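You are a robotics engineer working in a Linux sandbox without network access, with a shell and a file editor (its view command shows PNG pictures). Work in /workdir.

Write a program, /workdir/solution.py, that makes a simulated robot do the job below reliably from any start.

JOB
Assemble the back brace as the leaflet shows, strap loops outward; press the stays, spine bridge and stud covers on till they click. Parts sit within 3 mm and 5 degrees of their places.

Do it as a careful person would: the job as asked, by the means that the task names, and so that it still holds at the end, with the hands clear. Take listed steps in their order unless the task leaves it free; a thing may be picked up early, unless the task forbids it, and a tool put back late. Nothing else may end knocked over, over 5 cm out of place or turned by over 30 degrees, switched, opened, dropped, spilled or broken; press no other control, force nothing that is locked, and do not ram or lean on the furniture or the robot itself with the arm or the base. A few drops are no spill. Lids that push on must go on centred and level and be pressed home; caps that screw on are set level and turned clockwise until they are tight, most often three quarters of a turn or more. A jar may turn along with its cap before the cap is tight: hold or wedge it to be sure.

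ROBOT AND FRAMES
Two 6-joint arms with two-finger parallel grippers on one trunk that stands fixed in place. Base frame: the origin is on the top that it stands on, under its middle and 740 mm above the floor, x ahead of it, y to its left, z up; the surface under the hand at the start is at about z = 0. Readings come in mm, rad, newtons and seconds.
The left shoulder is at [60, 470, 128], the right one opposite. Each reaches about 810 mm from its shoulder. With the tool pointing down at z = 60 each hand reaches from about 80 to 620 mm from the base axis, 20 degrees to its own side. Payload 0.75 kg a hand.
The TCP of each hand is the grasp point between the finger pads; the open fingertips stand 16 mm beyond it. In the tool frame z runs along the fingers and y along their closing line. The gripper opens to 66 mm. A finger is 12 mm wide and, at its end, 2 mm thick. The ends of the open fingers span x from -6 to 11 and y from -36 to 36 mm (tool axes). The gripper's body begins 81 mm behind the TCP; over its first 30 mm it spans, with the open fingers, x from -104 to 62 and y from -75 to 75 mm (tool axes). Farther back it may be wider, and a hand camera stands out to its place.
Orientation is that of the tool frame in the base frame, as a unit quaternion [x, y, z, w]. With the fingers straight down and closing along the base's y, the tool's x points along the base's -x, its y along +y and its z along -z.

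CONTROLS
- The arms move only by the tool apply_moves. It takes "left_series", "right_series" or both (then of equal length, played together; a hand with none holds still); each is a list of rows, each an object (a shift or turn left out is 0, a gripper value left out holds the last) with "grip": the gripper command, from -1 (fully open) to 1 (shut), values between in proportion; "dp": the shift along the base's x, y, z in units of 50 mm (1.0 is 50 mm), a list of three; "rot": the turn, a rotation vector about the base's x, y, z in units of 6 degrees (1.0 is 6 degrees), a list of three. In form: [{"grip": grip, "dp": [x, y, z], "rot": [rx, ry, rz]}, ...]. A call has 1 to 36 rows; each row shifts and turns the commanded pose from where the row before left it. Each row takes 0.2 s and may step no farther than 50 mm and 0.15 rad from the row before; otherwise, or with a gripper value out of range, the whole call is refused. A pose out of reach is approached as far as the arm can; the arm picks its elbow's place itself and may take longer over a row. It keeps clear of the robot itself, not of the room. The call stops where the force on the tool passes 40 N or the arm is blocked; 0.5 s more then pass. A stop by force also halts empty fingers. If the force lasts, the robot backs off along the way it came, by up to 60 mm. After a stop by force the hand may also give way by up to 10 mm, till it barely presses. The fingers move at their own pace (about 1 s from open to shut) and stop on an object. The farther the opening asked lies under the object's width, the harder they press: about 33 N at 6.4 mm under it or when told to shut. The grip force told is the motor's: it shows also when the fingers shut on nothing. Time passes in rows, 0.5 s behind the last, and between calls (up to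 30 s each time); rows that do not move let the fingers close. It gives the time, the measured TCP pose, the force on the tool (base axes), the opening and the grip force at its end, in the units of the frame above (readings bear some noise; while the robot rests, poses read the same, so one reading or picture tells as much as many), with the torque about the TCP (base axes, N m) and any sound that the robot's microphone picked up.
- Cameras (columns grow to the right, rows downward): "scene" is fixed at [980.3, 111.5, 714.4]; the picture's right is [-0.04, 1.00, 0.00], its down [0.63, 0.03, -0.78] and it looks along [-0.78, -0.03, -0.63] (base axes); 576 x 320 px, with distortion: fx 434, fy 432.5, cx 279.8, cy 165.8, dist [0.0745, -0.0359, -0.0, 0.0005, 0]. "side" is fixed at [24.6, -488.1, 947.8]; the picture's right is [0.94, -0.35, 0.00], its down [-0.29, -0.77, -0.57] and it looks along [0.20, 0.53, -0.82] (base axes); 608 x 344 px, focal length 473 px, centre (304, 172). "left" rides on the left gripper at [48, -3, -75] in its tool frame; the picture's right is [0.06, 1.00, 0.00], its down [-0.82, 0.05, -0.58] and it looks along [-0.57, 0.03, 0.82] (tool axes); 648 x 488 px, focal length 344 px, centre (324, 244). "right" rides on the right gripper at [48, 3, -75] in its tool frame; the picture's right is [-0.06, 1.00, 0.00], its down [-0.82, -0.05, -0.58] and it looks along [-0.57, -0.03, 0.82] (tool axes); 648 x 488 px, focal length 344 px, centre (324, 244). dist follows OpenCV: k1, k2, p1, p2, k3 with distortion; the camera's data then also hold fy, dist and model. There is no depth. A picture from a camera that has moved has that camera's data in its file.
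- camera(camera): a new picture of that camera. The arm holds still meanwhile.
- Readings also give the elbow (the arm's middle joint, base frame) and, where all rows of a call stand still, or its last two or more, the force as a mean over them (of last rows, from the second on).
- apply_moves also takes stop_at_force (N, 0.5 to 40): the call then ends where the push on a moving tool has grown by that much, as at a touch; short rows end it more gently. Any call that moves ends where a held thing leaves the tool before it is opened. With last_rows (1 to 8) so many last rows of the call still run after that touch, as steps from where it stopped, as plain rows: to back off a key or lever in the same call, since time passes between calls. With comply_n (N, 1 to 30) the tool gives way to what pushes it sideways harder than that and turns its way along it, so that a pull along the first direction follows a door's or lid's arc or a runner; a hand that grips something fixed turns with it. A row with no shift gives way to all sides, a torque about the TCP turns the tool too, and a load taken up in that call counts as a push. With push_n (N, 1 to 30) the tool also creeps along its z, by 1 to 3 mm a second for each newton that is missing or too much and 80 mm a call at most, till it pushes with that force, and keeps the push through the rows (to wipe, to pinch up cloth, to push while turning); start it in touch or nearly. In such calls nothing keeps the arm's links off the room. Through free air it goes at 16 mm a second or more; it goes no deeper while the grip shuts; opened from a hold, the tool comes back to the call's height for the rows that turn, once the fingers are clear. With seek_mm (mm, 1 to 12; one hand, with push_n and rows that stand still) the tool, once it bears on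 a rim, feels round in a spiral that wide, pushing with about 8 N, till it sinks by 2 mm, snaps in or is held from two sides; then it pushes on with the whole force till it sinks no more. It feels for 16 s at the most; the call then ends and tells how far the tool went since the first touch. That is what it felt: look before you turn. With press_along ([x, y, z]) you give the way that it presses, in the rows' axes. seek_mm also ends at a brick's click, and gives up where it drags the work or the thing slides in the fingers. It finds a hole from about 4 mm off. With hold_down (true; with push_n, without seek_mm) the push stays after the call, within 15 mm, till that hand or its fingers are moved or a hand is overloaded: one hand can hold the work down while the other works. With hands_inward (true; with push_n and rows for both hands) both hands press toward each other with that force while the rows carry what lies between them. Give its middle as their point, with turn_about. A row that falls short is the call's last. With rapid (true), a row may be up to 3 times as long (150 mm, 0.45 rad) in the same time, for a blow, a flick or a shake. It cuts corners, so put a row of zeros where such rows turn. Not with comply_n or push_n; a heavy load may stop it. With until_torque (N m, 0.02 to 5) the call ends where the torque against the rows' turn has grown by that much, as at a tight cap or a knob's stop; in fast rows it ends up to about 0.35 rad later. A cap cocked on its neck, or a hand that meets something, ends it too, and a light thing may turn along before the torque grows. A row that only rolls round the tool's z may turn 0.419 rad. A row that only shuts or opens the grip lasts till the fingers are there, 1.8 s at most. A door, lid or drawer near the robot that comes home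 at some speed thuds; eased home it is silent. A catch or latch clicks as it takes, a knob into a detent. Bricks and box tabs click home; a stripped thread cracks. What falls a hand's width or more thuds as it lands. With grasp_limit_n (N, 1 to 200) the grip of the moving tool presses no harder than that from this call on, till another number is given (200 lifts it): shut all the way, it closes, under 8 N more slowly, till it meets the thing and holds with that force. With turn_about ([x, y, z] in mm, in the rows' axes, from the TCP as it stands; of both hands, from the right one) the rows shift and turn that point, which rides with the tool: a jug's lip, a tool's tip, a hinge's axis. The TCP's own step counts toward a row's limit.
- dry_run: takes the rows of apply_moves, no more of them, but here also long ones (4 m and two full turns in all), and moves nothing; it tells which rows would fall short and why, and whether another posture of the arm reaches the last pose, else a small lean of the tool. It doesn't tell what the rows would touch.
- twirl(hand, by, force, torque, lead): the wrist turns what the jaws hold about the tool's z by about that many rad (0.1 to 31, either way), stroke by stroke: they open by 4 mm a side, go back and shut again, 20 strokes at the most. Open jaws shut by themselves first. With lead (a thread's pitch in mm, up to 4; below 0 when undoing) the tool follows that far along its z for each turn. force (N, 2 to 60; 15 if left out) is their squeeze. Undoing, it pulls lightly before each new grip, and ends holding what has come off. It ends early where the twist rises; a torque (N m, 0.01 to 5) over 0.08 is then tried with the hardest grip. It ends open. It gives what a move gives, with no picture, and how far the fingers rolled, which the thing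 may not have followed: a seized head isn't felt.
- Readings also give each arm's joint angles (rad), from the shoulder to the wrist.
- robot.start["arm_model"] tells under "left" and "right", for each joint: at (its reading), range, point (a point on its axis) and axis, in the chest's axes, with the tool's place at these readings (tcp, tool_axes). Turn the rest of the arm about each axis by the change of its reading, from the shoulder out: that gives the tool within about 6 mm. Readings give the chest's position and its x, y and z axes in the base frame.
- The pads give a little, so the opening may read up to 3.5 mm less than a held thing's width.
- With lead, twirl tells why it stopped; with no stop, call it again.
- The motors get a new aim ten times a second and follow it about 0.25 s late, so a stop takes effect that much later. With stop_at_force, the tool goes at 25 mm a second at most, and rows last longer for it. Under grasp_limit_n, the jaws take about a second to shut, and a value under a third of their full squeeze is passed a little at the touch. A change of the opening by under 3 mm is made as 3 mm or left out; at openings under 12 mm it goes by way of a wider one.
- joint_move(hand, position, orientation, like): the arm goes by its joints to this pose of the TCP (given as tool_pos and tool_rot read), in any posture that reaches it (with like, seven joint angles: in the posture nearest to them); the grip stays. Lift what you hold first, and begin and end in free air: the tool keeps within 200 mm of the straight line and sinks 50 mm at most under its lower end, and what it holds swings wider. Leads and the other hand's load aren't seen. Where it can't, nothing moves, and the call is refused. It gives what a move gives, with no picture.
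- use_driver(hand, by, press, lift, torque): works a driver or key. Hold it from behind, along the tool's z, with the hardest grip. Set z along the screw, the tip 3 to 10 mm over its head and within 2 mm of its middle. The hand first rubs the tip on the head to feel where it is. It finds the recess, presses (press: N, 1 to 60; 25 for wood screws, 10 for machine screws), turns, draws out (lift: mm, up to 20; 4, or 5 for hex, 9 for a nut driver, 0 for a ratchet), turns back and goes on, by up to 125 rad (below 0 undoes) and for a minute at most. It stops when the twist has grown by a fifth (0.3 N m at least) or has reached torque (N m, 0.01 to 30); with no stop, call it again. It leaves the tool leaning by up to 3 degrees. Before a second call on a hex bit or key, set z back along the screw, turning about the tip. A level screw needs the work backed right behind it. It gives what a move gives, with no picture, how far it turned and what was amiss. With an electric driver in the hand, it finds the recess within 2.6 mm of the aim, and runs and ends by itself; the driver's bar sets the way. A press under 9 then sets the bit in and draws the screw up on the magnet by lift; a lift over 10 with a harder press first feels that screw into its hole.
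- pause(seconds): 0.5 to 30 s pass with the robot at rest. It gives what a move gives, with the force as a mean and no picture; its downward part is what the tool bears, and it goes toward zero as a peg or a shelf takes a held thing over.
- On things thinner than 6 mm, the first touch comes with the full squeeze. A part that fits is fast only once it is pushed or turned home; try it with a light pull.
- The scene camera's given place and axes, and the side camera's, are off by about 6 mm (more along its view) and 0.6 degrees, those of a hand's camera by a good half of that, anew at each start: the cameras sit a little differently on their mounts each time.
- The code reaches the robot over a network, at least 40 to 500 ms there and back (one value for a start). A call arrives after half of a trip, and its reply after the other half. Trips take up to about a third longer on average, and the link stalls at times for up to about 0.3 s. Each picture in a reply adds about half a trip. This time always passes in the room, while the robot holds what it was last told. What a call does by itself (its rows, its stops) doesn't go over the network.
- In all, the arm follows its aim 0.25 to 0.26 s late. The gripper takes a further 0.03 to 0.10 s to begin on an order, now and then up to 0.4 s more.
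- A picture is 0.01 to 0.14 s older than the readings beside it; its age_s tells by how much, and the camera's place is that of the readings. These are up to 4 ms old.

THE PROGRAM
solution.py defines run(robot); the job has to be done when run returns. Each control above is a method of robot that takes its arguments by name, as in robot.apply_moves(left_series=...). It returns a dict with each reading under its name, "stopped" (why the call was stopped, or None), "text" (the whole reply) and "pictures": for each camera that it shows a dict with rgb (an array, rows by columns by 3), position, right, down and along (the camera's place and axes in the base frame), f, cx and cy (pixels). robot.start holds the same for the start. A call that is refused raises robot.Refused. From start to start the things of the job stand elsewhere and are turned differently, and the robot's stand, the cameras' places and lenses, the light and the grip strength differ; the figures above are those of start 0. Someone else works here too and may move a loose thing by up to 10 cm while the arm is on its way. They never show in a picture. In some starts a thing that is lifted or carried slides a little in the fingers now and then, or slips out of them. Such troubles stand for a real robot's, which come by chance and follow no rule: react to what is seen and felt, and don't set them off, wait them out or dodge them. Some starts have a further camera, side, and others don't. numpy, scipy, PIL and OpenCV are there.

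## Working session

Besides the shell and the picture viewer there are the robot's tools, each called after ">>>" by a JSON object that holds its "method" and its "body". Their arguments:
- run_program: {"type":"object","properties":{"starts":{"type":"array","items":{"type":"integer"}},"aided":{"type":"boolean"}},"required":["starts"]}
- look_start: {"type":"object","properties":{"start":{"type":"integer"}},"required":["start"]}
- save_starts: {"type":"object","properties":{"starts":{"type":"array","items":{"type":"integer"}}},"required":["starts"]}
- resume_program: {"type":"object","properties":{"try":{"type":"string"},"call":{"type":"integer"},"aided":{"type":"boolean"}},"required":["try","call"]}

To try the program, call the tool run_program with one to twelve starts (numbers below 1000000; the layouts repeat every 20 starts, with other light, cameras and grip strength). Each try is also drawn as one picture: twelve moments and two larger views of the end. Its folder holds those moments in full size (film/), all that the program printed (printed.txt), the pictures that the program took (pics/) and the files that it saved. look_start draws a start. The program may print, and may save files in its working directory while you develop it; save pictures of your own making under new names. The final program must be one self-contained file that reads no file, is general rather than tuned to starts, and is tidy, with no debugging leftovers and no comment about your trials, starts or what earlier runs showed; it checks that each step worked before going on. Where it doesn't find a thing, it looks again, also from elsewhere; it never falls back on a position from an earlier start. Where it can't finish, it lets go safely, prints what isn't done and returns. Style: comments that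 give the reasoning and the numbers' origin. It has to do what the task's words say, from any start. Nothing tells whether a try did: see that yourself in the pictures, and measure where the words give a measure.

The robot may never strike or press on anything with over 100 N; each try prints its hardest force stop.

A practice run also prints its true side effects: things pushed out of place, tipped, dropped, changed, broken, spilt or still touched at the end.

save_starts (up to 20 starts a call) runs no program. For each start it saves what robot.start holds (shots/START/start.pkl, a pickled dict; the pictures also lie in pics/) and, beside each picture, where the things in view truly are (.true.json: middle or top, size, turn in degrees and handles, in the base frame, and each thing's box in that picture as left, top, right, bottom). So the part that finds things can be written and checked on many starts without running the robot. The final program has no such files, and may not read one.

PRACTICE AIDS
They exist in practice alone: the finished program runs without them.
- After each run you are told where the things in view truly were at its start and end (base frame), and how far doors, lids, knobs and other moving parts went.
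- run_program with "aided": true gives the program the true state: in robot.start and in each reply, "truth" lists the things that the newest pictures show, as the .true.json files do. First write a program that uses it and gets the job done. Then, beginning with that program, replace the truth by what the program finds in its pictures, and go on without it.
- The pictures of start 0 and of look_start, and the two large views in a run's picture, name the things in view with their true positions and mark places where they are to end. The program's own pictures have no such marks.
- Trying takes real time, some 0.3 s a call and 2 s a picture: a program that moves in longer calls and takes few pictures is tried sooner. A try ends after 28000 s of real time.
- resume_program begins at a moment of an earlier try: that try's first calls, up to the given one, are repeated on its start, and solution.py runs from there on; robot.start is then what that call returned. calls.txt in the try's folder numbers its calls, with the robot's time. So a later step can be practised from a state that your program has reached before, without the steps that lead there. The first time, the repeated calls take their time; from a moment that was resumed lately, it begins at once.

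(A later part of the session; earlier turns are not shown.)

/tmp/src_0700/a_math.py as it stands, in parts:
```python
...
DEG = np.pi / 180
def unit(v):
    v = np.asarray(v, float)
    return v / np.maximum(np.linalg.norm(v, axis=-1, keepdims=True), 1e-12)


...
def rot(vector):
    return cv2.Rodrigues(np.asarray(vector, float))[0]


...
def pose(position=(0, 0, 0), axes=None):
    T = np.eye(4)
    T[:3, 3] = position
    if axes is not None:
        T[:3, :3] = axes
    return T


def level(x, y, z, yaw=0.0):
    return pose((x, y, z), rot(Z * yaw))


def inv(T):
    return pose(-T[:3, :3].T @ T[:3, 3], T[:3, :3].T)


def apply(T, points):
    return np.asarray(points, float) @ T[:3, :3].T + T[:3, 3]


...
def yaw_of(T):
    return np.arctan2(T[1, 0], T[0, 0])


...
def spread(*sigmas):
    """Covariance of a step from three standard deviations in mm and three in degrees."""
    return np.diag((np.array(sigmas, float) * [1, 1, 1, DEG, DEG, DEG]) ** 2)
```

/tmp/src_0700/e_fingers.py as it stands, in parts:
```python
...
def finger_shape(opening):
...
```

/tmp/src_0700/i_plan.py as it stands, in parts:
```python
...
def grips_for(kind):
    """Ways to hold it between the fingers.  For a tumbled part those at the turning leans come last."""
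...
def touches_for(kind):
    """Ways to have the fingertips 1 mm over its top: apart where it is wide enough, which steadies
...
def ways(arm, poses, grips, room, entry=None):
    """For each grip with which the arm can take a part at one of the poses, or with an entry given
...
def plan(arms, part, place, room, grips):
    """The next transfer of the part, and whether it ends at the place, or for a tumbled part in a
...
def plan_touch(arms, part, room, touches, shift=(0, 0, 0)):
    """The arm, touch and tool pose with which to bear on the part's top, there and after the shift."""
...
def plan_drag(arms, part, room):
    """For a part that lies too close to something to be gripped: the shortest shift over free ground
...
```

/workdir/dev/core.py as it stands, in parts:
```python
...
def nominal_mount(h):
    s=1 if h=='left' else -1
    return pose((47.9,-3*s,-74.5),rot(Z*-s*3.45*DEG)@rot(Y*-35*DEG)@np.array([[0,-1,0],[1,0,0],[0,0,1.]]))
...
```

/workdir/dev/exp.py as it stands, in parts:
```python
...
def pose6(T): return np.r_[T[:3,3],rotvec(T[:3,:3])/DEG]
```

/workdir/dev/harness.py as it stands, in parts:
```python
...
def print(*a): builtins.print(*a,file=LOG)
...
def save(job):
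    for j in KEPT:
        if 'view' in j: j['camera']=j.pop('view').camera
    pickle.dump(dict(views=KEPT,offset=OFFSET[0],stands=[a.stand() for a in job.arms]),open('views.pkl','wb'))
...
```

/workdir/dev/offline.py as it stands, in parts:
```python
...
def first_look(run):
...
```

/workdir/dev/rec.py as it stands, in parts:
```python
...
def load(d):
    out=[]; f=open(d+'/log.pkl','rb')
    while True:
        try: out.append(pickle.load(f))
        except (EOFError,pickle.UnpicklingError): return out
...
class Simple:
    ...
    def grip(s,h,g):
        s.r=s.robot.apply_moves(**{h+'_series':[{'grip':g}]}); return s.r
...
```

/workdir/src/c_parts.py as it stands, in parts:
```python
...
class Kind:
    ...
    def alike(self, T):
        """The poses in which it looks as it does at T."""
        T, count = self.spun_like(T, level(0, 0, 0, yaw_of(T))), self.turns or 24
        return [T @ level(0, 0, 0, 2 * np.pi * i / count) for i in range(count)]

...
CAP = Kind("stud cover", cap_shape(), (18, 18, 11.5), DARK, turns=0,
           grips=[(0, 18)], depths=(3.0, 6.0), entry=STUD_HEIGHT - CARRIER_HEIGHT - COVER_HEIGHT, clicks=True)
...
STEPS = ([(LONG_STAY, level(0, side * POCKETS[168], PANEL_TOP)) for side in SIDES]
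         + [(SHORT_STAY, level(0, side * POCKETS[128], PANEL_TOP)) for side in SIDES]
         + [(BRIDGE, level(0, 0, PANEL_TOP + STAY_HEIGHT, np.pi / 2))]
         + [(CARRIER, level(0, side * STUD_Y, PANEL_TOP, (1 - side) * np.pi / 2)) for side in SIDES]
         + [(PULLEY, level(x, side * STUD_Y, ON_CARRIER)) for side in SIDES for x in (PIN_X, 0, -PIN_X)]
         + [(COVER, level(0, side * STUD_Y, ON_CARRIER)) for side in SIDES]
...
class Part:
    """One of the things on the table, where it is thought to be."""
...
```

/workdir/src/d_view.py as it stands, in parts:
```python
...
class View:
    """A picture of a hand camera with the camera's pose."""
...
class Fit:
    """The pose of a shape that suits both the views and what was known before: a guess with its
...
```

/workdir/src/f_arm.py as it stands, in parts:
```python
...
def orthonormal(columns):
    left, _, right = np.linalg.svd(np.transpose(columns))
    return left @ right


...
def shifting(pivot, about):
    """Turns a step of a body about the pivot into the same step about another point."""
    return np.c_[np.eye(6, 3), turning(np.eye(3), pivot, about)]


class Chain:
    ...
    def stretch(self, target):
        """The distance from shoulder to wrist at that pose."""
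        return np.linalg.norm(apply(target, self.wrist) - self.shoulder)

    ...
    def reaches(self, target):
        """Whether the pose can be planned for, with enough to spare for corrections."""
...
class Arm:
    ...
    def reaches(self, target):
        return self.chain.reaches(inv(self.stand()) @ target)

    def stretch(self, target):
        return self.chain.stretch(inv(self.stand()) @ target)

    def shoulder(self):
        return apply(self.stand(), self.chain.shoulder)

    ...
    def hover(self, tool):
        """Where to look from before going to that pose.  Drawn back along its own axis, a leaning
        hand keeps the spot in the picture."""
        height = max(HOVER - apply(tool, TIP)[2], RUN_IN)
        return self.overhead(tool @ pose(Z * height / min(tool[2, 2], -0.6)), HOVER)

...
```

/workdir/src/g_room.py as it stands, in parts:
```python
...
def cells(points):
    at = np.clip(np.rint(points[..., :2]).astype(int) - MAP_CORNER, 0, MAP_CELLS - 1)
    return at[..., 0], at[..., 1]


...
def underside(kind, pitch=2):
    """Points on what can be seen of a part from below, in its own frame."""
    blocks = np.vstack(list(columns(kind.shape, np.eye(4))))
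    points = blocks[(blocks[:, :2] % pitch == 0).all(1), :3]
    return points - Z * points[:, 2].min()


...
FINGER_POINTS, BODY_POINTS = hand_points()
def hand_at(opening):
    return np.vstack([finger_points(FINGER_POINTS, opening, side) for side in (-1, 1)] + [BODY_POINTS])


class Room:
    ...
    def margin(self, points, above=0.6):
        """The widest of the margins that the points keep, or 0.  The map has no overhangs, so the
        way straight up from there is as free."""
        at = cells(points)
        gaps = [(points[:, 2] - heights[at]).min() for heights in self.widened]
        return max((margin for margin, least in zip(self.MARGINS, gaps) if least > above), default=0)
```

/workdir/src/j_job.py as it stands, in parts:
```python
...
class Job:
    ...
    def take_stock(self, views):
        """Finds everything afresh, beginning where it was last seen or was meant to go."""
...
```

```bash
cd /workdir; cat > /tmp/mount1.py <<'EOF'
import sys,glob,json,time; sys.path.insert(0,'/workdir/dev')
from harness import *
def starts():
    seen={}
    for d in sorted(glob.glob('/workdir/shots/*')): seen[int(d.split('/')[-1])]=d+'/pics'
    for f in sorted(glob.glob('/workdir/runs/*/pics/000_left.png')):
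        n=int(f.split('start')[1].split('/')[0].split('_')[0]); seen.setdefault(n,f.rsplit('/',1)[0])
    return seen
def pic(d,h):
    j=json.load(open(f'{d}/000_{h}.json')); j['rgb']=cv2.imread(f'{d}/000_{h}.png')[:,:,::-1].copy(); return j
def read_mount(n,h):
    import os
    p=f'/workdir/shots/{n}/start.pkl'
    if not os.path.exists(p): return None
    s=pickle.load(open(p,'rb')); P=s['pictures'][h]
    read=pose(s[h+'_tool_pos'],Rotation.from_quat(s[h+'_tool_rot']).as_matrix())
    return inv(read)@pose(P['position'],orthonormal([P[k] for k in('right','down','along')]))
if __name__=='__main__':
    rows=[]
    for n,d in sorted(starts().items()):
        for h in('left','right'):
            M=read_mount(n,h)
            if M is None: continue
            guess=inv(M); lever=shifting(np.zeros(3),guess[:3,3]); v=View(pic(d,h),np.eye(4))
            fit=Fit([v],finger_shape(66.),guess,lever@spread(2.2,2.2,4.5,.35,.35,.35)@lever.T)
            m=inv(fit.pose); off=pose6(inv(M)@m); nom=pose6(inv(nominal_mount(h))@m)
            rows.append(np.r_[n,h=='left',fit.count,fit.support,fit.weakest,off,nom,pose6(inv(nominal_mount(h))@M)])
            if fit.quality<0.95: print(n,h,rows[-1][2:].round(2))
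    R=np.array(rows); np.save('/tmp/mount_rows.npy',R); ok=R[:,3]+R[:,4]>1.9
    print(len(R),ok.sum()); print('mean',R[ok].mean(0)[2:].round(2)); print('std',R[ok].std(0)[2:].round(2)); print('max',np.abs(R[ok]).max(0)[2:].round(2))
EOF
python /tmp/mount1.py
```

```text
9 right [138.     0.95   0.66   1.22   1.06   2.64   0.13  -0.18   0.38   0.74   1.65   2.83  -0.05  -0.22   0.28  -0.48   0.59   0.19  -0.18  -0.04  -0.1 ]
10 right [143.     0.97   0.9    1.77   2.5   -2.2    0.14  -0.12  -0.02   1.34   3.12  -1.89  -0.1   -0.07  -0.1   -0.43   0.63   0.32  -0.25   0.05  -0.07]
12 right [136.     0.93   0.72  -0.79  -1.93   4.45   0.45  -0.45   0.19  -0.29  -1.68   4.38   0.27  -0.37   0.09   0.49   0.23  -0.08  -0.19   0.08  -0.1 ]
14 right [140.     0.96   0.85   1.13   1.82   1.54   0.13  -0.57   0.06   1.24   1.59   1.02   0.08  -0.53  -0.01   0.1   -0.23  -0.51  -0.05   0.04  -0.07]
17 left [129.     0.97   0.92   1.62  -2.03  10.77   0.12   0.08   0.03   1.48  -2.03  10.76   0.04   0.06   0.03  -0.13  -0.02  -0.02  -0.08  -0.02   0.  ]
106 right [142.     0.96   0.91  -0.69   1.61  -0.76   0.2   -0.17  -0.15  -0.94   1.35  -1.28   0.15  -0.22  -0.01  -0.25  -0.26  -0.52  -0.05  -0.04   0.14]
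110 right [142.     0.96   0.92   1.36  -1.25  -1.7    0.1    0.    -0.13   1.94  -0.87  -1.79  -0.04   0.02  -0.13   0.58   0.39  -0.1   -0.14   0.02  -0.  ]
202 right [130.     0.83   0.5   -3.21   0.26   9.89   0.06  -1.06   0.42  -3.16  -0.39   9.43  -0.12  -1.03   0.44   0.04  -0.69  -0.46  -0.18   0.04   0.02]
301 right [130.     0.96   0.93   1.37  -3.17  10.18  -0.21  -0.24   0.01   1.95  -3.34  10.06  -0.32  -0.19  -0.1    0.58  -0.18  -0.12  -0.11   0.06  -0.12]
302 right [138.     0.95   0.89   0.96  -1.55   2.79   0.47  -0.42   0.38   0.32  -1.72   2.45   0.3   -0.47   0.45  -0.64  -0.17  -0.34  -0.17  -0.05   0.07]
303 right [145.     0.97   0.93  -0.1   -1.04  -4.11   0.31  -0.55  -0.11   0.45  -1.32  -4.67   0.19  -0.54  -0.2    0.55  -0.28  -0.56  -0.12   0.01  -0.09]
305 right [137.     0.91   0.82   3.25   1.73   3.72   0.3   -0.29   0.29   2.57   1.44   3.42   0.04  -0.23   0.3   -0.68  -0.3   -0.28  -0.26   0.06   0.01]
306 right [145.     0.97   0.93  -0.12   2.44  -4.44   0.29  -0.37  -0.35   0.28   1.9   -4.93   0.14  -0.35  -0.29   0.4   -0.53  -0.48  -0.15   0.02   0.06]
307 right [146.     0.97   0.93  -5.92   1.91  -5.02   0.51  -0.43   0.39  -5.85   2.33  -4.93   0.31  -0.4    0.38   0.06   0.44   0.09  -0.2    0.03  -0.02]
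312 right [140.     0.91   0.74  -0.89  -1.61   0.27   0.45  -0.05  -0.13  -0.86  -0.71   0.41   0.29  -0.02  -0.25   0.02   0.9    0.13  -0.16   0.04  -0.12]
321 right [141.     0.96   0.9   -4.35  -0.04  -0.53   0.31  -0.16   0.22  -3.94   0.31  -0.52   0.24  -0.13   0.27   0.41   0.35   0.01  -0.07   0.03   0.05]
322 left [145.     0.97   0.9   -0.6    0.78  -3.52   0.25   0.24  -0.15  -0.72   0.45  -3.62   0.19   0.37  -0.19  -0.12  -0.32  -0.1   -0.06   0.12  -0.04]
322 right [137.     0.96   0.91  -1.69   2.81   2.97   0.08  -0.04  -0.15  -1.88   3.48   2.95   0.04   0.05  -0.17  -0.2    0.67  -0.02  -0.03   0.1   -0.03]
326 right [139.     0.96   0.93   0.78   2.48   1.25   0.33  -0.09  -0.3    0.04   3.06   1.31   0.15  -0.14  -0.29  -0.75   0.58   0.07  -0.18  -0.05   0.02]
332 right [135.     0.91   0.68  -1.09  -2.88   5.24   0.2    0.12  -0.08  -0.66  -2.75   5.34   0.05   0.12  -0.3    0.45   0.12   0.09  -0.15  -0.01  -0.22]
337 right [139.     0.93   0.83  -0.11   3.72   2.92   0.1   -0.29  -0.12   0.01   3.04   2.09  -0.07  -0.32  -0.01   0.12  -0.68  -0.82  -0.16  -0.03   0.11]
342 right [140.     0.95   0.9    2.28   2.59  -0.39   0.28  -0.17  -0.13   2.45   3.28  -0.03   0.16  -0.15  -0.1    0.17   0.69   0.36  -0.13   0.03   0.03]
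344 right [138.     0.96   0.89   2.84  -0.64   2.34   0.21  -0.29   0.17   2.67   0.19   2.32   0.1   -0.24   0.15  -0.18   0.82  -0.02  -0.12   0.05  -0.03]
347 left [142.     0.97   0.92   0.45   2.19  -0.74  -0.     0.12   0.06   0.67   2.06  -0.83  -0.06   0.08   0.02   0.22  -0.14  -0.09  -0.06  -0.04  -0.03]
349 right [143.     0.96   0.9    1.3   -1.64  -2.18   0.35   0.23   0.31   1.62  -1.13  -2.05   0.29   0.2    0.36   0.32   0.52   0.12  -0.06  -0.02   0.06]
352 right [143.     0.96   0.85   2.14   1.37  -1.33   0.35  -0.23   0.17   1.5    1.17  -1.8    0.27  -0.17   0.21  -0.64  -0.21  -0.47  -0.08   0.05   0.04]
356 right [138.     0.97   0.93   4.39  -2.32   3.18   0.09  -0.36   0.27   4.68  -2.68   2.59   0.05  -0.43   0.32   0.29  -0.36  -0.6   -0.04  -0.07   0.05]
357 right [144.     0.96   0.89   0.25   1.36  -3.76   0.11   0.04  -0.37   0.25   1.83  -3.79   0.01   0.03  -0.36   0.     0.47  -0.03  -0.1   -0.02   0.02]
359 left [139.     0.97   0.91  -4.28  -0.3    1.73   0.68   0.32   0.2   -4.28  -0.09   1.75   0.52   0.25   0.15   0.     0.2    0.02  -0.16  -0.07  -0.05]
178 149
mean [140.75   0.99   0.99   0.06   0.09  -0.18   0.2    0.01  -0.     0.07   0.07  -0.17   0.09   0.01  -0.01   0.01  -0.01   0.01  -0.11  -0.01  -0.01]
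std [3.81 0.01 0.02 1.9  2.03 3.73 0.2  0.3  0.2  1.89 1.98 3.68 0.19 0.28 0.2  0.38 0.36 0.33 0.07 0.07 0.07]
max [150.     1.     1.     4.7    5.16  10.87   0.76   0.68   0.55   4.9    5.3   10.25   0.77   0.56   0.53   1.04   0.87   2.24   0.31   0.18   0.2 ]
```

```bash
cd /workdir; cat > /tmp/mount2.py <<'EOF'
import sys; sys.path.insert(0,'/tmp')
from mount1 import *
t0=time.process_time(); k=0
for n,d in sorted(starts().items()):
    for h in('left','right'):
        M=read_mount(n,h)
        if M is None: continue
        guess=inv(M); lever=shifting(np.zeros(3),guess[:3,3]); v=View(pic(d,h),np.eye(4)); S=finger_shape(66.)
        C=lever@spread(2.2,2.2,4.5,.35,.35,.35)@lever.T
        fit=Fit([v],S,guess,C)
        fits=[Fit([v],S,pose(s)@guess,C) for s in itertools.product((-2.5,0,2.5),(-2.5,0,2.5),(-5,0,5))]
        best=max(fits,key=lambda f:f.balance)
        again=Fit([v],S,guess,C)
        d6=pose6(inv(inv(fit.pose))@inv(best.pose))
        good=sum(np.abs(pose6(f.pose@inv(best.pose))[:3]).max()<1 for f in fits)
        if np.abs(d6[:3]).max()>0.7 or good<14 or best.quality<0.9: print(n,h,round(fit.support,2),round(fit.weakest,2),round(fit.balance),'->',round(best.support,2),round(best.weakest,2),round(best.balance),'diff',d6.round(2),'agree',good,'off',pose6(inv(M)@inv(best.pose)).round(1))
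        k+=1
print((time.process_time()-t0)/k)
EOF
python /tmp/mount2.py
```

```text
9 right 0.95 0.66 123 -> 0.95 0.66 123 diff [-0.03  0.02 -0.01  0.01  0.02 -0.  ] agree 27 off [ 1.2  1.1  2.6  0.1 -0.2  0.4]
12 right 0.93 0.72 114 -> 0.93 0.72 115 diff [ 0.04  0.01 -0.    0.01 -0.02 -0.  ] agree 27 off [-0.7 -1.9  4.5  0.5 -0.5  0.2]
202 right 0.83 0.5 77 -> 0.96 0.91 122 diff [-4.89  3.49 -9.13  0.11  0.92 -0.77] agree 10 off [-8.   3.7  0.7  0.2 -0.1 -0.4]
305 right 0.91 0.82 109 -> 0.91 0.82 110 diff [-0.04  0.02 -0.01  0.01  0.02  0.  ] agree 27 off [ 3.2  1.7  3.7  0.3 -0.3  0.3]
312 right 0.91 0.74 115 -> 0.91 0.74 115 diff [ 0.    0.02 -0.    0.01 -0.   -0.  ] agree 27 off [-0.9 -1.6  0.3  0.5 -0.1 -0.1]
332 right 0.91 0.68 109 -> 0.91 0.68 110 diff [-0.05 -0.01 -0.   -0.01  0.03  0.  ] agree 27 off [-1.1 -2.9  5.2  0.2  0.2 -0.1]
337 right 0.93 0.83 118 -> 0.93 0.83 118 diff [ 0.03 -0.01  0.01 -0.01 -0.02 -0.  ] agree 27 off [-0.1  3.7  2.9  0.1 -0.3 -0.1]
4.1525606737134835
```

```bash
cd /workdir; cat runs/054_start205/printed.txt; cat /tmp/t205.py; echo ------; cat /tmp/t205b.py; ls runs/054_start205/pics | tail -5
```

```text
Trouble in step 19: the fingers cannot get at the stud cover.
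Trouble in step 19: the stud cover lies otherwise than it seemed to.
Trouble in step 19: the fingers cannot get at the stud cover.
Trouble in step 19: the stud cover is no longer where it was.
Trouble in step 19: the stud cover has got out of reach.
Trouble in step 19: the fingers cannot get at the stud cover.
Trouble in step 19: the fingers cannot get at the stud cover.
Trouble in step 19: the fingers cannot get at the stud cover.
Trouble in step 19: the fingers cannot get at the stud cover.
Trouble in step 19: the stud cover is no longer where it was.
Trouble in step 19: the stud cover is no longer where it was.
Trouble in step 19: the fingers cannot get at the stud cover.
Giving up: step 19 failed 12 times.
Not fitted: stud cover (step 19).
import sys; sys.path.insert(0,'/workdir/dev')
from offline import *
job,vs=first_look('054_start205'); job.take_stock(vs)
a=job.arms[0]; print('shoulder',a.shoulder(),'errors',(a.errors[:6]/DEG).round(1)); print(a.chain.range.round(2))
caps=[p for p in job.loose if p.kind.upright is CAP]
for p in caps: print(p.kind.name+star(p.kind),p.pose[:3,3].round(1))
p=min(caps,key=lambda p:p.pose[1,3]); room=job.room(p)
from collections import Counter
for g in grips_for(p.kind):
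    c=Counter()
    for T in p.kind.alike(p.pose):
        tool=T@g.tool; m=room.margin(apply(tool,hand_at(g.opening)))
        fm=room.margin(apply(tool,hand_at(g.opening)[:-len(BODY_POINTS)]))
        if not fm: c['finger']+=1
        elif not m: c['body']+=1
        elif not a.reaches(tool): c['reach%d'%(a.stretch(tool)//10*10)]+=1
        elif not a.reaches(a.hover(tool)): c['hover%d'%(a.stretch(a.hover(tool))//10*10)]+=1
        else: c['ok']+=1
    print(g.label,dict(c))
print(plan(job.arms,p,STEPS[18][1],room,grips_for(p.kind)), plan_drag(job.arms,p,room))
------
import sys; sys.path.insert(0,'/workdir/dev')
from offline import *
run='054_start205'
job,vs=first_look(run); job.take_stock(vs)
job.fitted={n:Part(k,T) for n,(k,T) in enumerate(STEPS[:18])}
for p in job.fitted.values(): p.plain=False
job.loose=[min((p for p in job.loose if p.kind.upright is CAP),key=lambda p:p.pose[1,3])]
core.self_debug=lambda k,p,s,f,S: f.good and print('      cand',k.name+star(k),p[:2],round(float(s),2),f.count,round(f.support,2),round(f.weakest,2),round(f.balance),f.pose[:3,3].round(1),round(tilt_of(f.pose)/DEG))
ns=sorted(int(f.split('/')[-1].split('_')[0]) for f in glob.glob(f'/workdir/runs/{run}/pics/*.png'))
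def survey(a,b,suspect):
    if suspect: job.suspects.append(job.loose[0].pose[:3,3])
    views=[built_view(job,run,n) for n in ns if a<=n<=b]; print('survey',a,len(views))
    job.take_stock(views); p=job.loose[0]; print('   ',p.pose[:3,3].round(1),round(yaw_of(p.pose)/DEG),round(tilt_of(p.pose)/DEG,1))
    for daring in(False,True):
        room=job.room(p,daring); t,final=plan(job.arms,p,STEPS[18][1],room,grips_for(p.kind)); print('   plan',daring,t and (t.arm.hand,t.grip.label,round(t.cost,1),final),'drag',t is None and bool(plan_drag(job.arms,p,room)))
def close(n):
    p=job.loose[0]; view=built_view(job,run,n); others=job.bodies(p); ground=stamped(job.ground,others[1:]); ims=[]
    for reach in(.8,2.5,7):
        k,f=fit_stance([view],p.kind,*p.pose[:2,3],yaw_of(p.pose),ground,others,shift=reach,turn=min(reach*.75,4),before=p.pose)
        print('   close',n,reach,star(k),f.count,round(f.support,2),round(f.weakest,2),f.pose[:3,3].round(1),round(tilt_of(f.pose)/DEG))
        x,y=(view.project(p.pose[:3,3])*4).astype(int); ims.append(cv2.getRectSubPix(draw(view,[f],4),(400,400),(float(x),float(y))))
    return np.hstack(ims),k,f
keep_=job.loose; job.loose=[Part(CAP,keep_[0].pose)]
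survey(663,683,False)
job.loose=[min((p for p in job.loose),key=lambda p:p.pose[1,3])]
survey(965,984,True); a,k,f=close(989); job.loose[0].kind,job.loose[0].pose=k,f.pose
survey(996,1015,False); survey(1022,1042,True); b,k,f=close(1046); survey(1052,1072,True); survey(1083,1102,False)
cv2.imwrite('/tmp/m.png',np.vstack([a,b]))
989_left.png
996_left.json
996_left.png
998_left.json
998_left.png
```

```bash
cd /workdir; cat dev/ends.py; python dev/ends.py 054
```

```text
import sys,glob,cv2,numpy as np
ims=[]
for d in sorted(glob.glob(f'/workdir/runs/{sys.argv[1]}_start*')):
    im=cv2.imread(d+'/film.png'); c=im[620:980,:640].copy(); cv2.putText(c,d.split('_')[-1],(5,350),0,.7,(0,0,255),2); ims.append(c)
while len(ims)%3: ims.append(np.zeros_like(ims[0]))
cv2.imwrite('/tmp/m.png',np.vstack([np.hstack(ims[i:i+3]) for i in range(0,len(ims),3)]))
```

View /tmp/m.png

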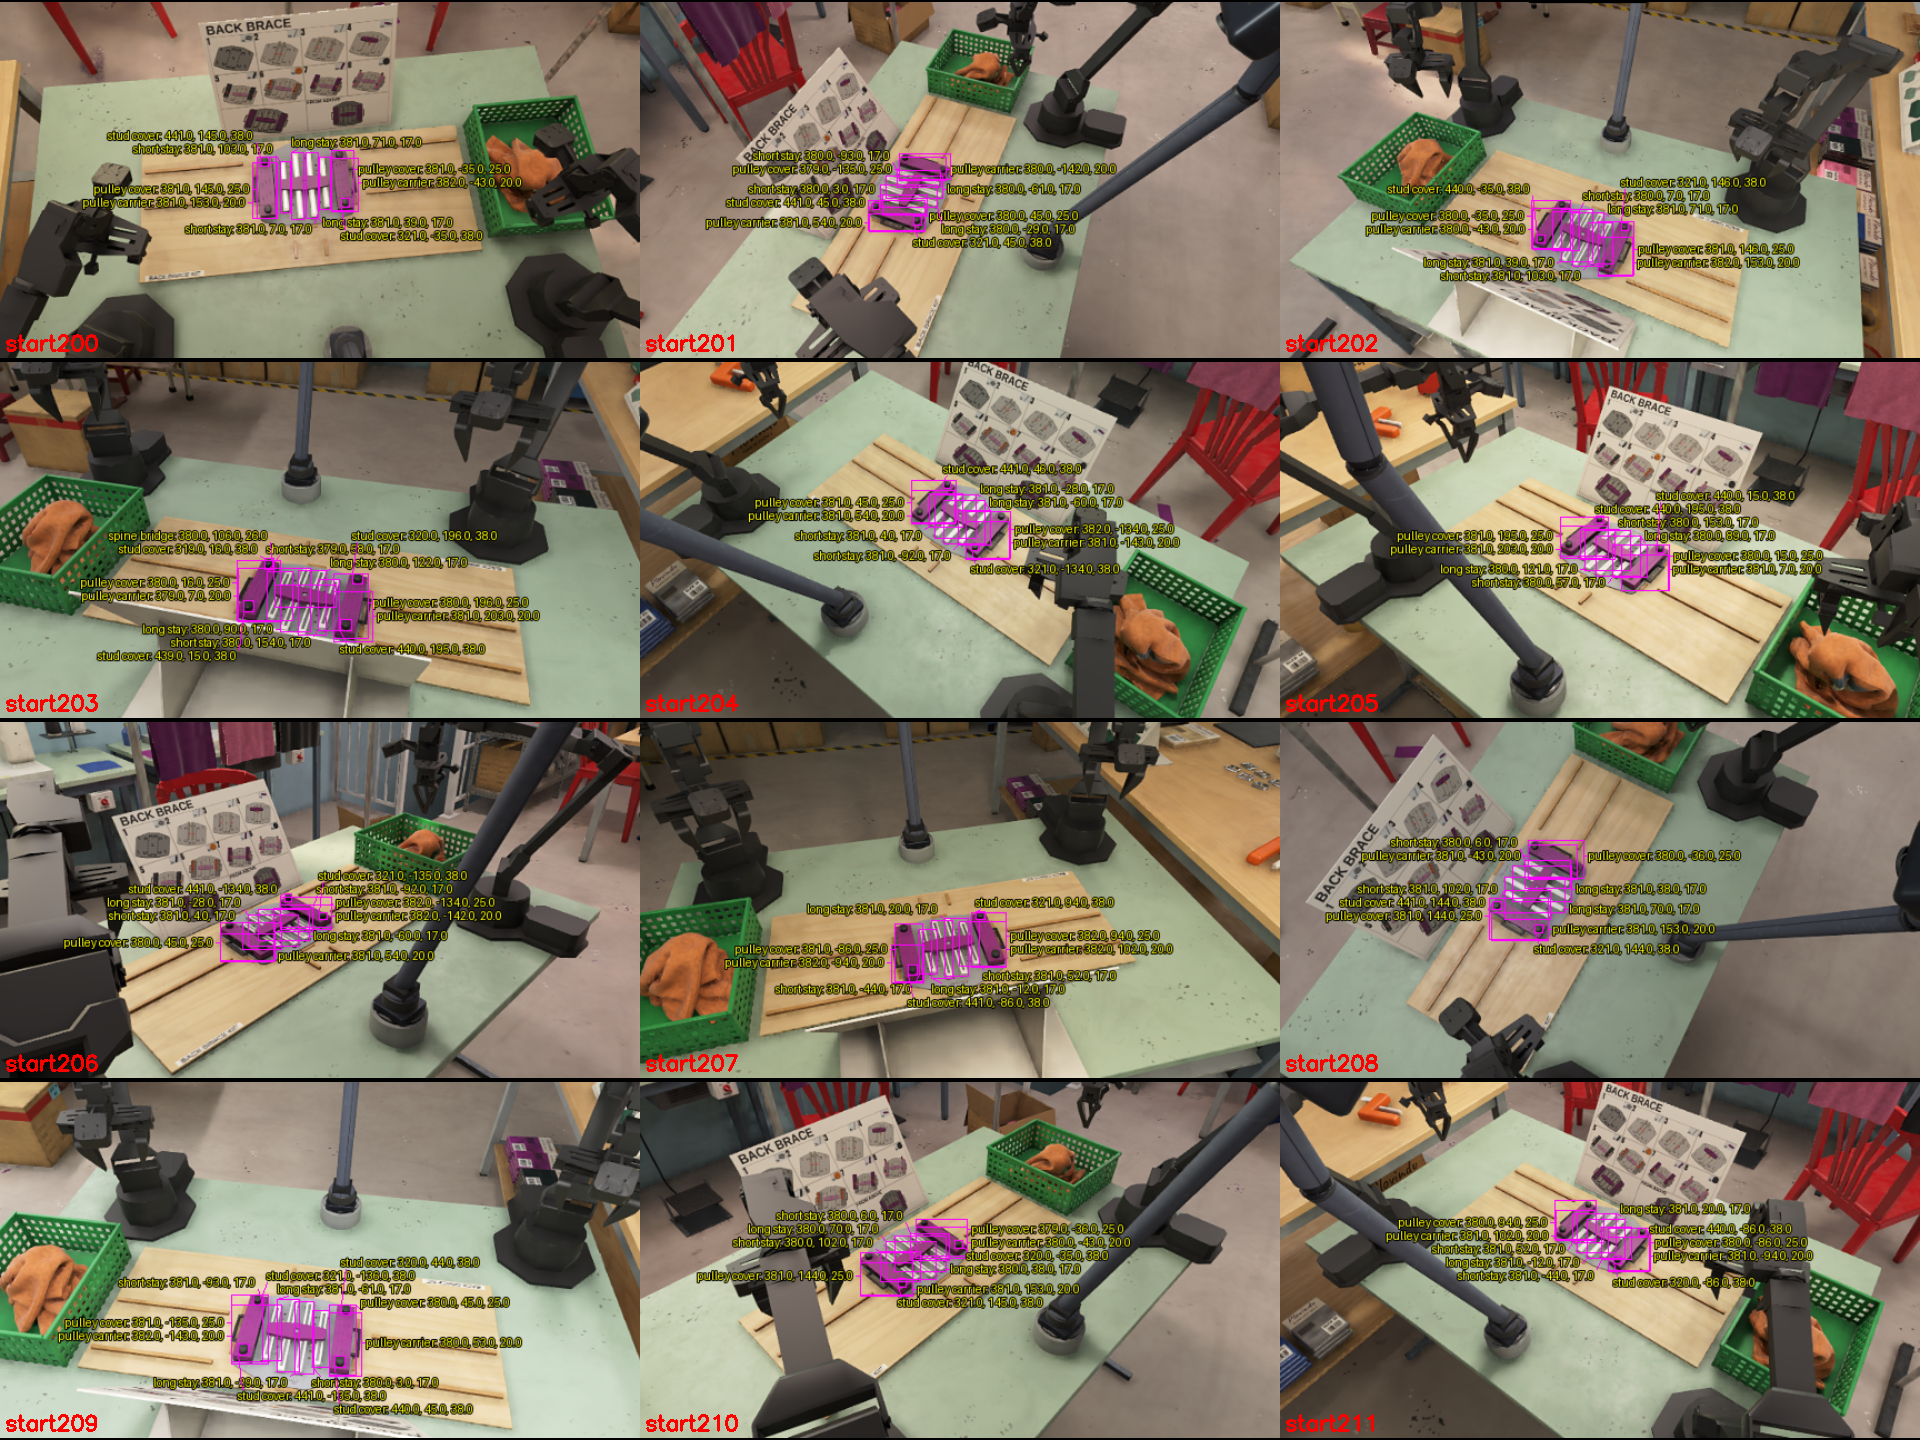

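```bash
cd /workdir; cat > /tmp/t205c.py <<'EOF'
import sys; sys.path.insert(0,'/workdir/dev')
from offline import *
from collections import Counter
job,vs=first_look('054_start205'); job.take_stock(vs)
caps=[p for p in job.loose if p.kind.upright is CAP]
p=min(caps,key=lambda p:p.pose[1,3]); print(p.pose[:3,3],yaw_of(p.pose)/DEG, [a.shoulder() for a in job.arms])
job.fitted={n:Part(k,T) for n,(k,T) in enumerate(STEPS[:18])}; job.loose=[p]
for a in job.arms: a.robot=None
room=job.room(p)
for yaw in range(0,15,2):
    q=Part(p.kind,level(*p.pose[:3,3],yaw*DEG)); t0=time.process_time()
    t,f=plan(job.arms,q,STEPS[18][1],room,grips_for(p.kind)); d=plan_drag(job.arms,q,room)
    print(yaw,t and (t.arm.hand,t.grip.label,round(t.cost,1),f,round(yaw_of(t.start)/DEG),t.margin),d and (d[0][0].hand,d[0][1].label,d[1].round()),round(time.process_time()-t0,1))
for a in job.arms:
  for g in touches_for(p.kind):
    c=Counter()
    for T in p.kind.alike(p.pose):
        tool=T@g.tool; m=room.margin(apply(tool,hand_at(g.opening)))
        fm=room.margin(apply(tool,hand_at(g.opening)[:-len(BODY_POINTS)]))
        if not fm: c['finger']+=1
        elif not m: c['body']+=1
        elif not a.reaches(tool): c['reach%d'%(a.stretch(tool)//10*10)]+=1
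        elif not a.reaches(a.hover(tool)): c['hover%d'%(a.stretch(a.hover(tool))//10*10)]+=1
        else: c['ok']+=1
    print(a.hand,g.label,dict(c))
below=apply(p.pose,underside(p.kind))
for ang in range(0,360,30):
    shift=rot(Z*ang*DEG)@X*45; way=below+unit(shift)*np.arange(8,57,4)[:,None,None]
    print(ang,(room.heights[cells(way)]<way[...,2]+3.5).all(),[ {g.label:o[2] for g,o in ways(a,p.kind.alike(pose(shift)@p.pose),[g for g in grips_for(p.kind) if g.cost<2],room).items()} for a in job.arms], bool(plan_touch(job.arms,p,room,touches_for(p.kind),shift)))
EOF
python /tmp/t205c.py
```

```text
   stock 19 of 19 [('pley', -226, -280, 0, 0), ('pley', -288, -61, 0, 0), ('pley', -302, 17, 0, 0), ('sdge', -155, 0, 16, 0), ('sver', -124, 301, 9, 0), ('pley', -180, -199, 9, 0), ('sver', -173, 331, 9, 0), ('pley', -179, -119, 9, 0), ('sver', -205, 198, 0, 0), ('sver', -86, 385, 9, 0), ('pver', -27, -325, 9, 0), ('ltay', 24, 278, 17, 0), ('pver', 69, -249, 8, 0), ('stay', 25, 234, 17, 0), ('stay', 25, 322, 17, 0), ('ltay', 24, 366, 16, 0), ('pley', -304, -103, 0, 0), ('pier', 25, 175, 16, 0), ('pier', -52, -168, 15, 5)]
[-204.75  198.2    -0.17] 1.1388081731259643 [array([-315.69,  364.63,  127.24]), array([-319.93, -576.17,  128.31])]
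0 ('left', (0, 6.0, 0, 0), np.float64(6.9), True, 0, 3.0) ('left', (0, 12.5, 0, -10), array([-15.,  26.,   0.])) 0.9
2 ('left', (0, 6.0, 0, 10), np.float64(6.9), True, -178, 3.0) ('left', (0, 12.5, 0, -10), array([-16.,  25.,   0.])) 1.1
4 ('left', (0, 3.0, 0, 0), np.float64(8.2), True, -176, 1.5) ('left', (0, 12.5, 0, -10), array([-17.,  25.,   0.])) 1.1
6 ('left', (0, 3.0, 0, 0), np.float64(8.2), True, -174, 1.5) ('left', (0, 12.5, 0, -10), array([-18.,  24.,   0.])) 1.1
8 ('left', (0, 6.0, 0, 0), np.float64(9.9), True, -7, 1.5) ('left', (0, 12.5, 0, -10), array([-18.,  24.,   0.])) 1.1
10 ('left', (0, 3.0, 0, 0), np.float64(8.2), True, 175, 1.5) ('left', (0, 12.5, 0, -10), array([-5., 30.,  0.])) 0.9
12 ('left', (0, 6.0, 0, 0), np.float64(7.3), True, 177, 3.0) ('left', (0, 12.5, 0, -10), array([-6., 29.,  0.])) 1.0
14 ('left', (0, 6.0, 0, 0), np.float64(6.9), True, -1, 3.0) ('left', (0, 12.5, 0, -10), array([-7., 29.,  0.])) 1.0
left (0, 12.5, 0, 0) {'ok': 23, 'reach220': 1}
left (0, 12.5, 0, 10) {'reach210': 2, 'ok': 13, 'reach240': 2, 'reach200': 4, 'reach190': 3}
left (0, 12.5, 0, -10) {'ok': 15, 'reach210': 1, 'reach200': 3, 'reach190': 1, 'body': 4}
left (0, 12.5, 0, 18) {'reach190': 2, 'reach210': 1, 'ok': 11, 'reach270': 3, 'reach200': 1, 'reach170': 4, 'reach160': 1, 'reach180': 1}
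left (0, 12.5, 0, -18) {'ok': 14, 'reach200': 1, 'reach180': 2, 'body': 5, 'reach190': 1, 'reach210': 1}
left (0, 12.5, 0, 26) {'reach180': 1, 'reach200': 1, 'ok': 11, 'reach290': 3, 'reach190': 1, 'reach170': 1, 'reach150': 2, 'reach140': 3, 'reach160': 1}
left (0, 12.5, 0, 34) {'reach180': 1, 'reach200': 1, 'ok': 11, 'reach310': 2, 'reach320': 1, 'reach190': 1, 'reach160': 1, 'reach130': 1, 'body': 4, 'reach150': 1}
right (0, 12.5, 0, 0) {'reach780': 14, 'reach790': 10}
right (0, 12.5, 0, 10) {'reach780': 2, 'reach770': 4, 'reach760': 6, 'reach790': 3, 'reach800': 3, 'reach810': 6}
right (0, 12.5, 0, -10) {'reach790': 2, 'reach800': 1, 'reach810': 2, 'reach820': 3, 'body': 4, 'reach780': 2, 'reach770': 2, 'reach760': 3, 'reach750': 5}
right (0, 12.5, 0, 18) {'reach780': 2, 'reach760': 1, 'reach750': 2, 'reach740': 2, 'reach730': 4, 'reach770': 1, 'reach800': 1, 'reach810': 2, 'reach820': 2, 'reach830': 2, 'reach840': 4, 'reach790': 1}
right (0, 12.5, 0, -18) {'reach800': 1, 'reach810': 1, 'reach830': 1, 'reach840': 2, 'reach850': 1, 'body': 5, 'reach790': 1, 'reach770': 1, 'reach760': 2, 'reach740': 1, 'reach730': 2, 'reach720': 4, 'reach750': 1, 'reach780': 1}
right (0, 12.5, 0, 26) {'reach770': 1, 'reach750': 1, 'reach730': 1, 'reach710': 1, 'reach700': 4, 'reach720': 1, 'reach740': 1, 'reach760': 1, 'reach780': 1, 'reach800': 1, 'reach820': 2, 'reach840': 2, 'reach850': 2, 'reach860': 2, 'reach870': 2, 'reach790': 1}
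right (0, 12.5, 0, 34) {'reach770': 1, 'reach740': 1, 'reach710': 1, 'reach690': 1, 'reach680': 2, 'reach670': 2, 'reach700': 1, 'reach720': 1, 'reach750': 1, 'reach780': 1, 'reach810': 1, 'reach830': 1, 'reach860': 1, 'reach880': 1, 'reach890': 3, 'body': 4, 'reach800': 1}
0 False [{}, {}] True
30 False [{}, {}] True
60 False [{}, {}] True
90 True [{(0, 3.0, 0, 18): 1.5}, {}] True
120 True [{(0, 3.0, 0, -10): 5.0, (0, 3.0, 0, 18): 5.0, (0, 3.0, 0, -18): 5.0, (0, 3.0, 0, 26): 5.0}, {}] True
150 True [{(0, 3.0, 0, -10): 5.0, (0, 3.0, 0, 18): 5.0, (0, 3.0, 0, -18): 5.0, (0, 3.0, 0, 26): 5.0}, {}] True
180 True [{(0, 3.0, 0, 10): 5.0, (0, 3.0, 0, -10): 5.0, (0, 3.0, 0, 18): 5.0, (0, 3.0, 0, -18): 5.0, (0, 3.0, 0, 26): 5.0}, {}] True
210 True [{(0, 3.0, 0, 0): 5.0, (0, 3.0, 0, 10): 5.0, (0, 3.0, 0, -10): 5.0, (0, 3.0, 0, 18): 5.0, (0, 3.0, 0, -18): 5.0, (0, 3.0, 0, 26): 5.0}, {}] True
240 True [{(0, 3.0, 0, 0): 5.0, (0, 3.0, 0, 10): 5.0, (0, 3.0, 0, -10): 5.0, (0, 3.0, 0, 18): 5.0, (0, 3.0, 0, -18): 5.0, (0, 3.0, 0, 26): 5.0}, {}] True
270 True [{(0, 3.0, 0, 0): 1.5, (0, 3.0, 0, 10): 3.0, (0, 3.0, 0, -10): 3.0, (0, 3.0, 0, 18): 3.0, (0, 3.0, 0, -18): 3.0, (0, 3.0, 0, 26): 3.0}, {}] True
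300 False [{}, {}] True
330 False [{}, {}] True
```

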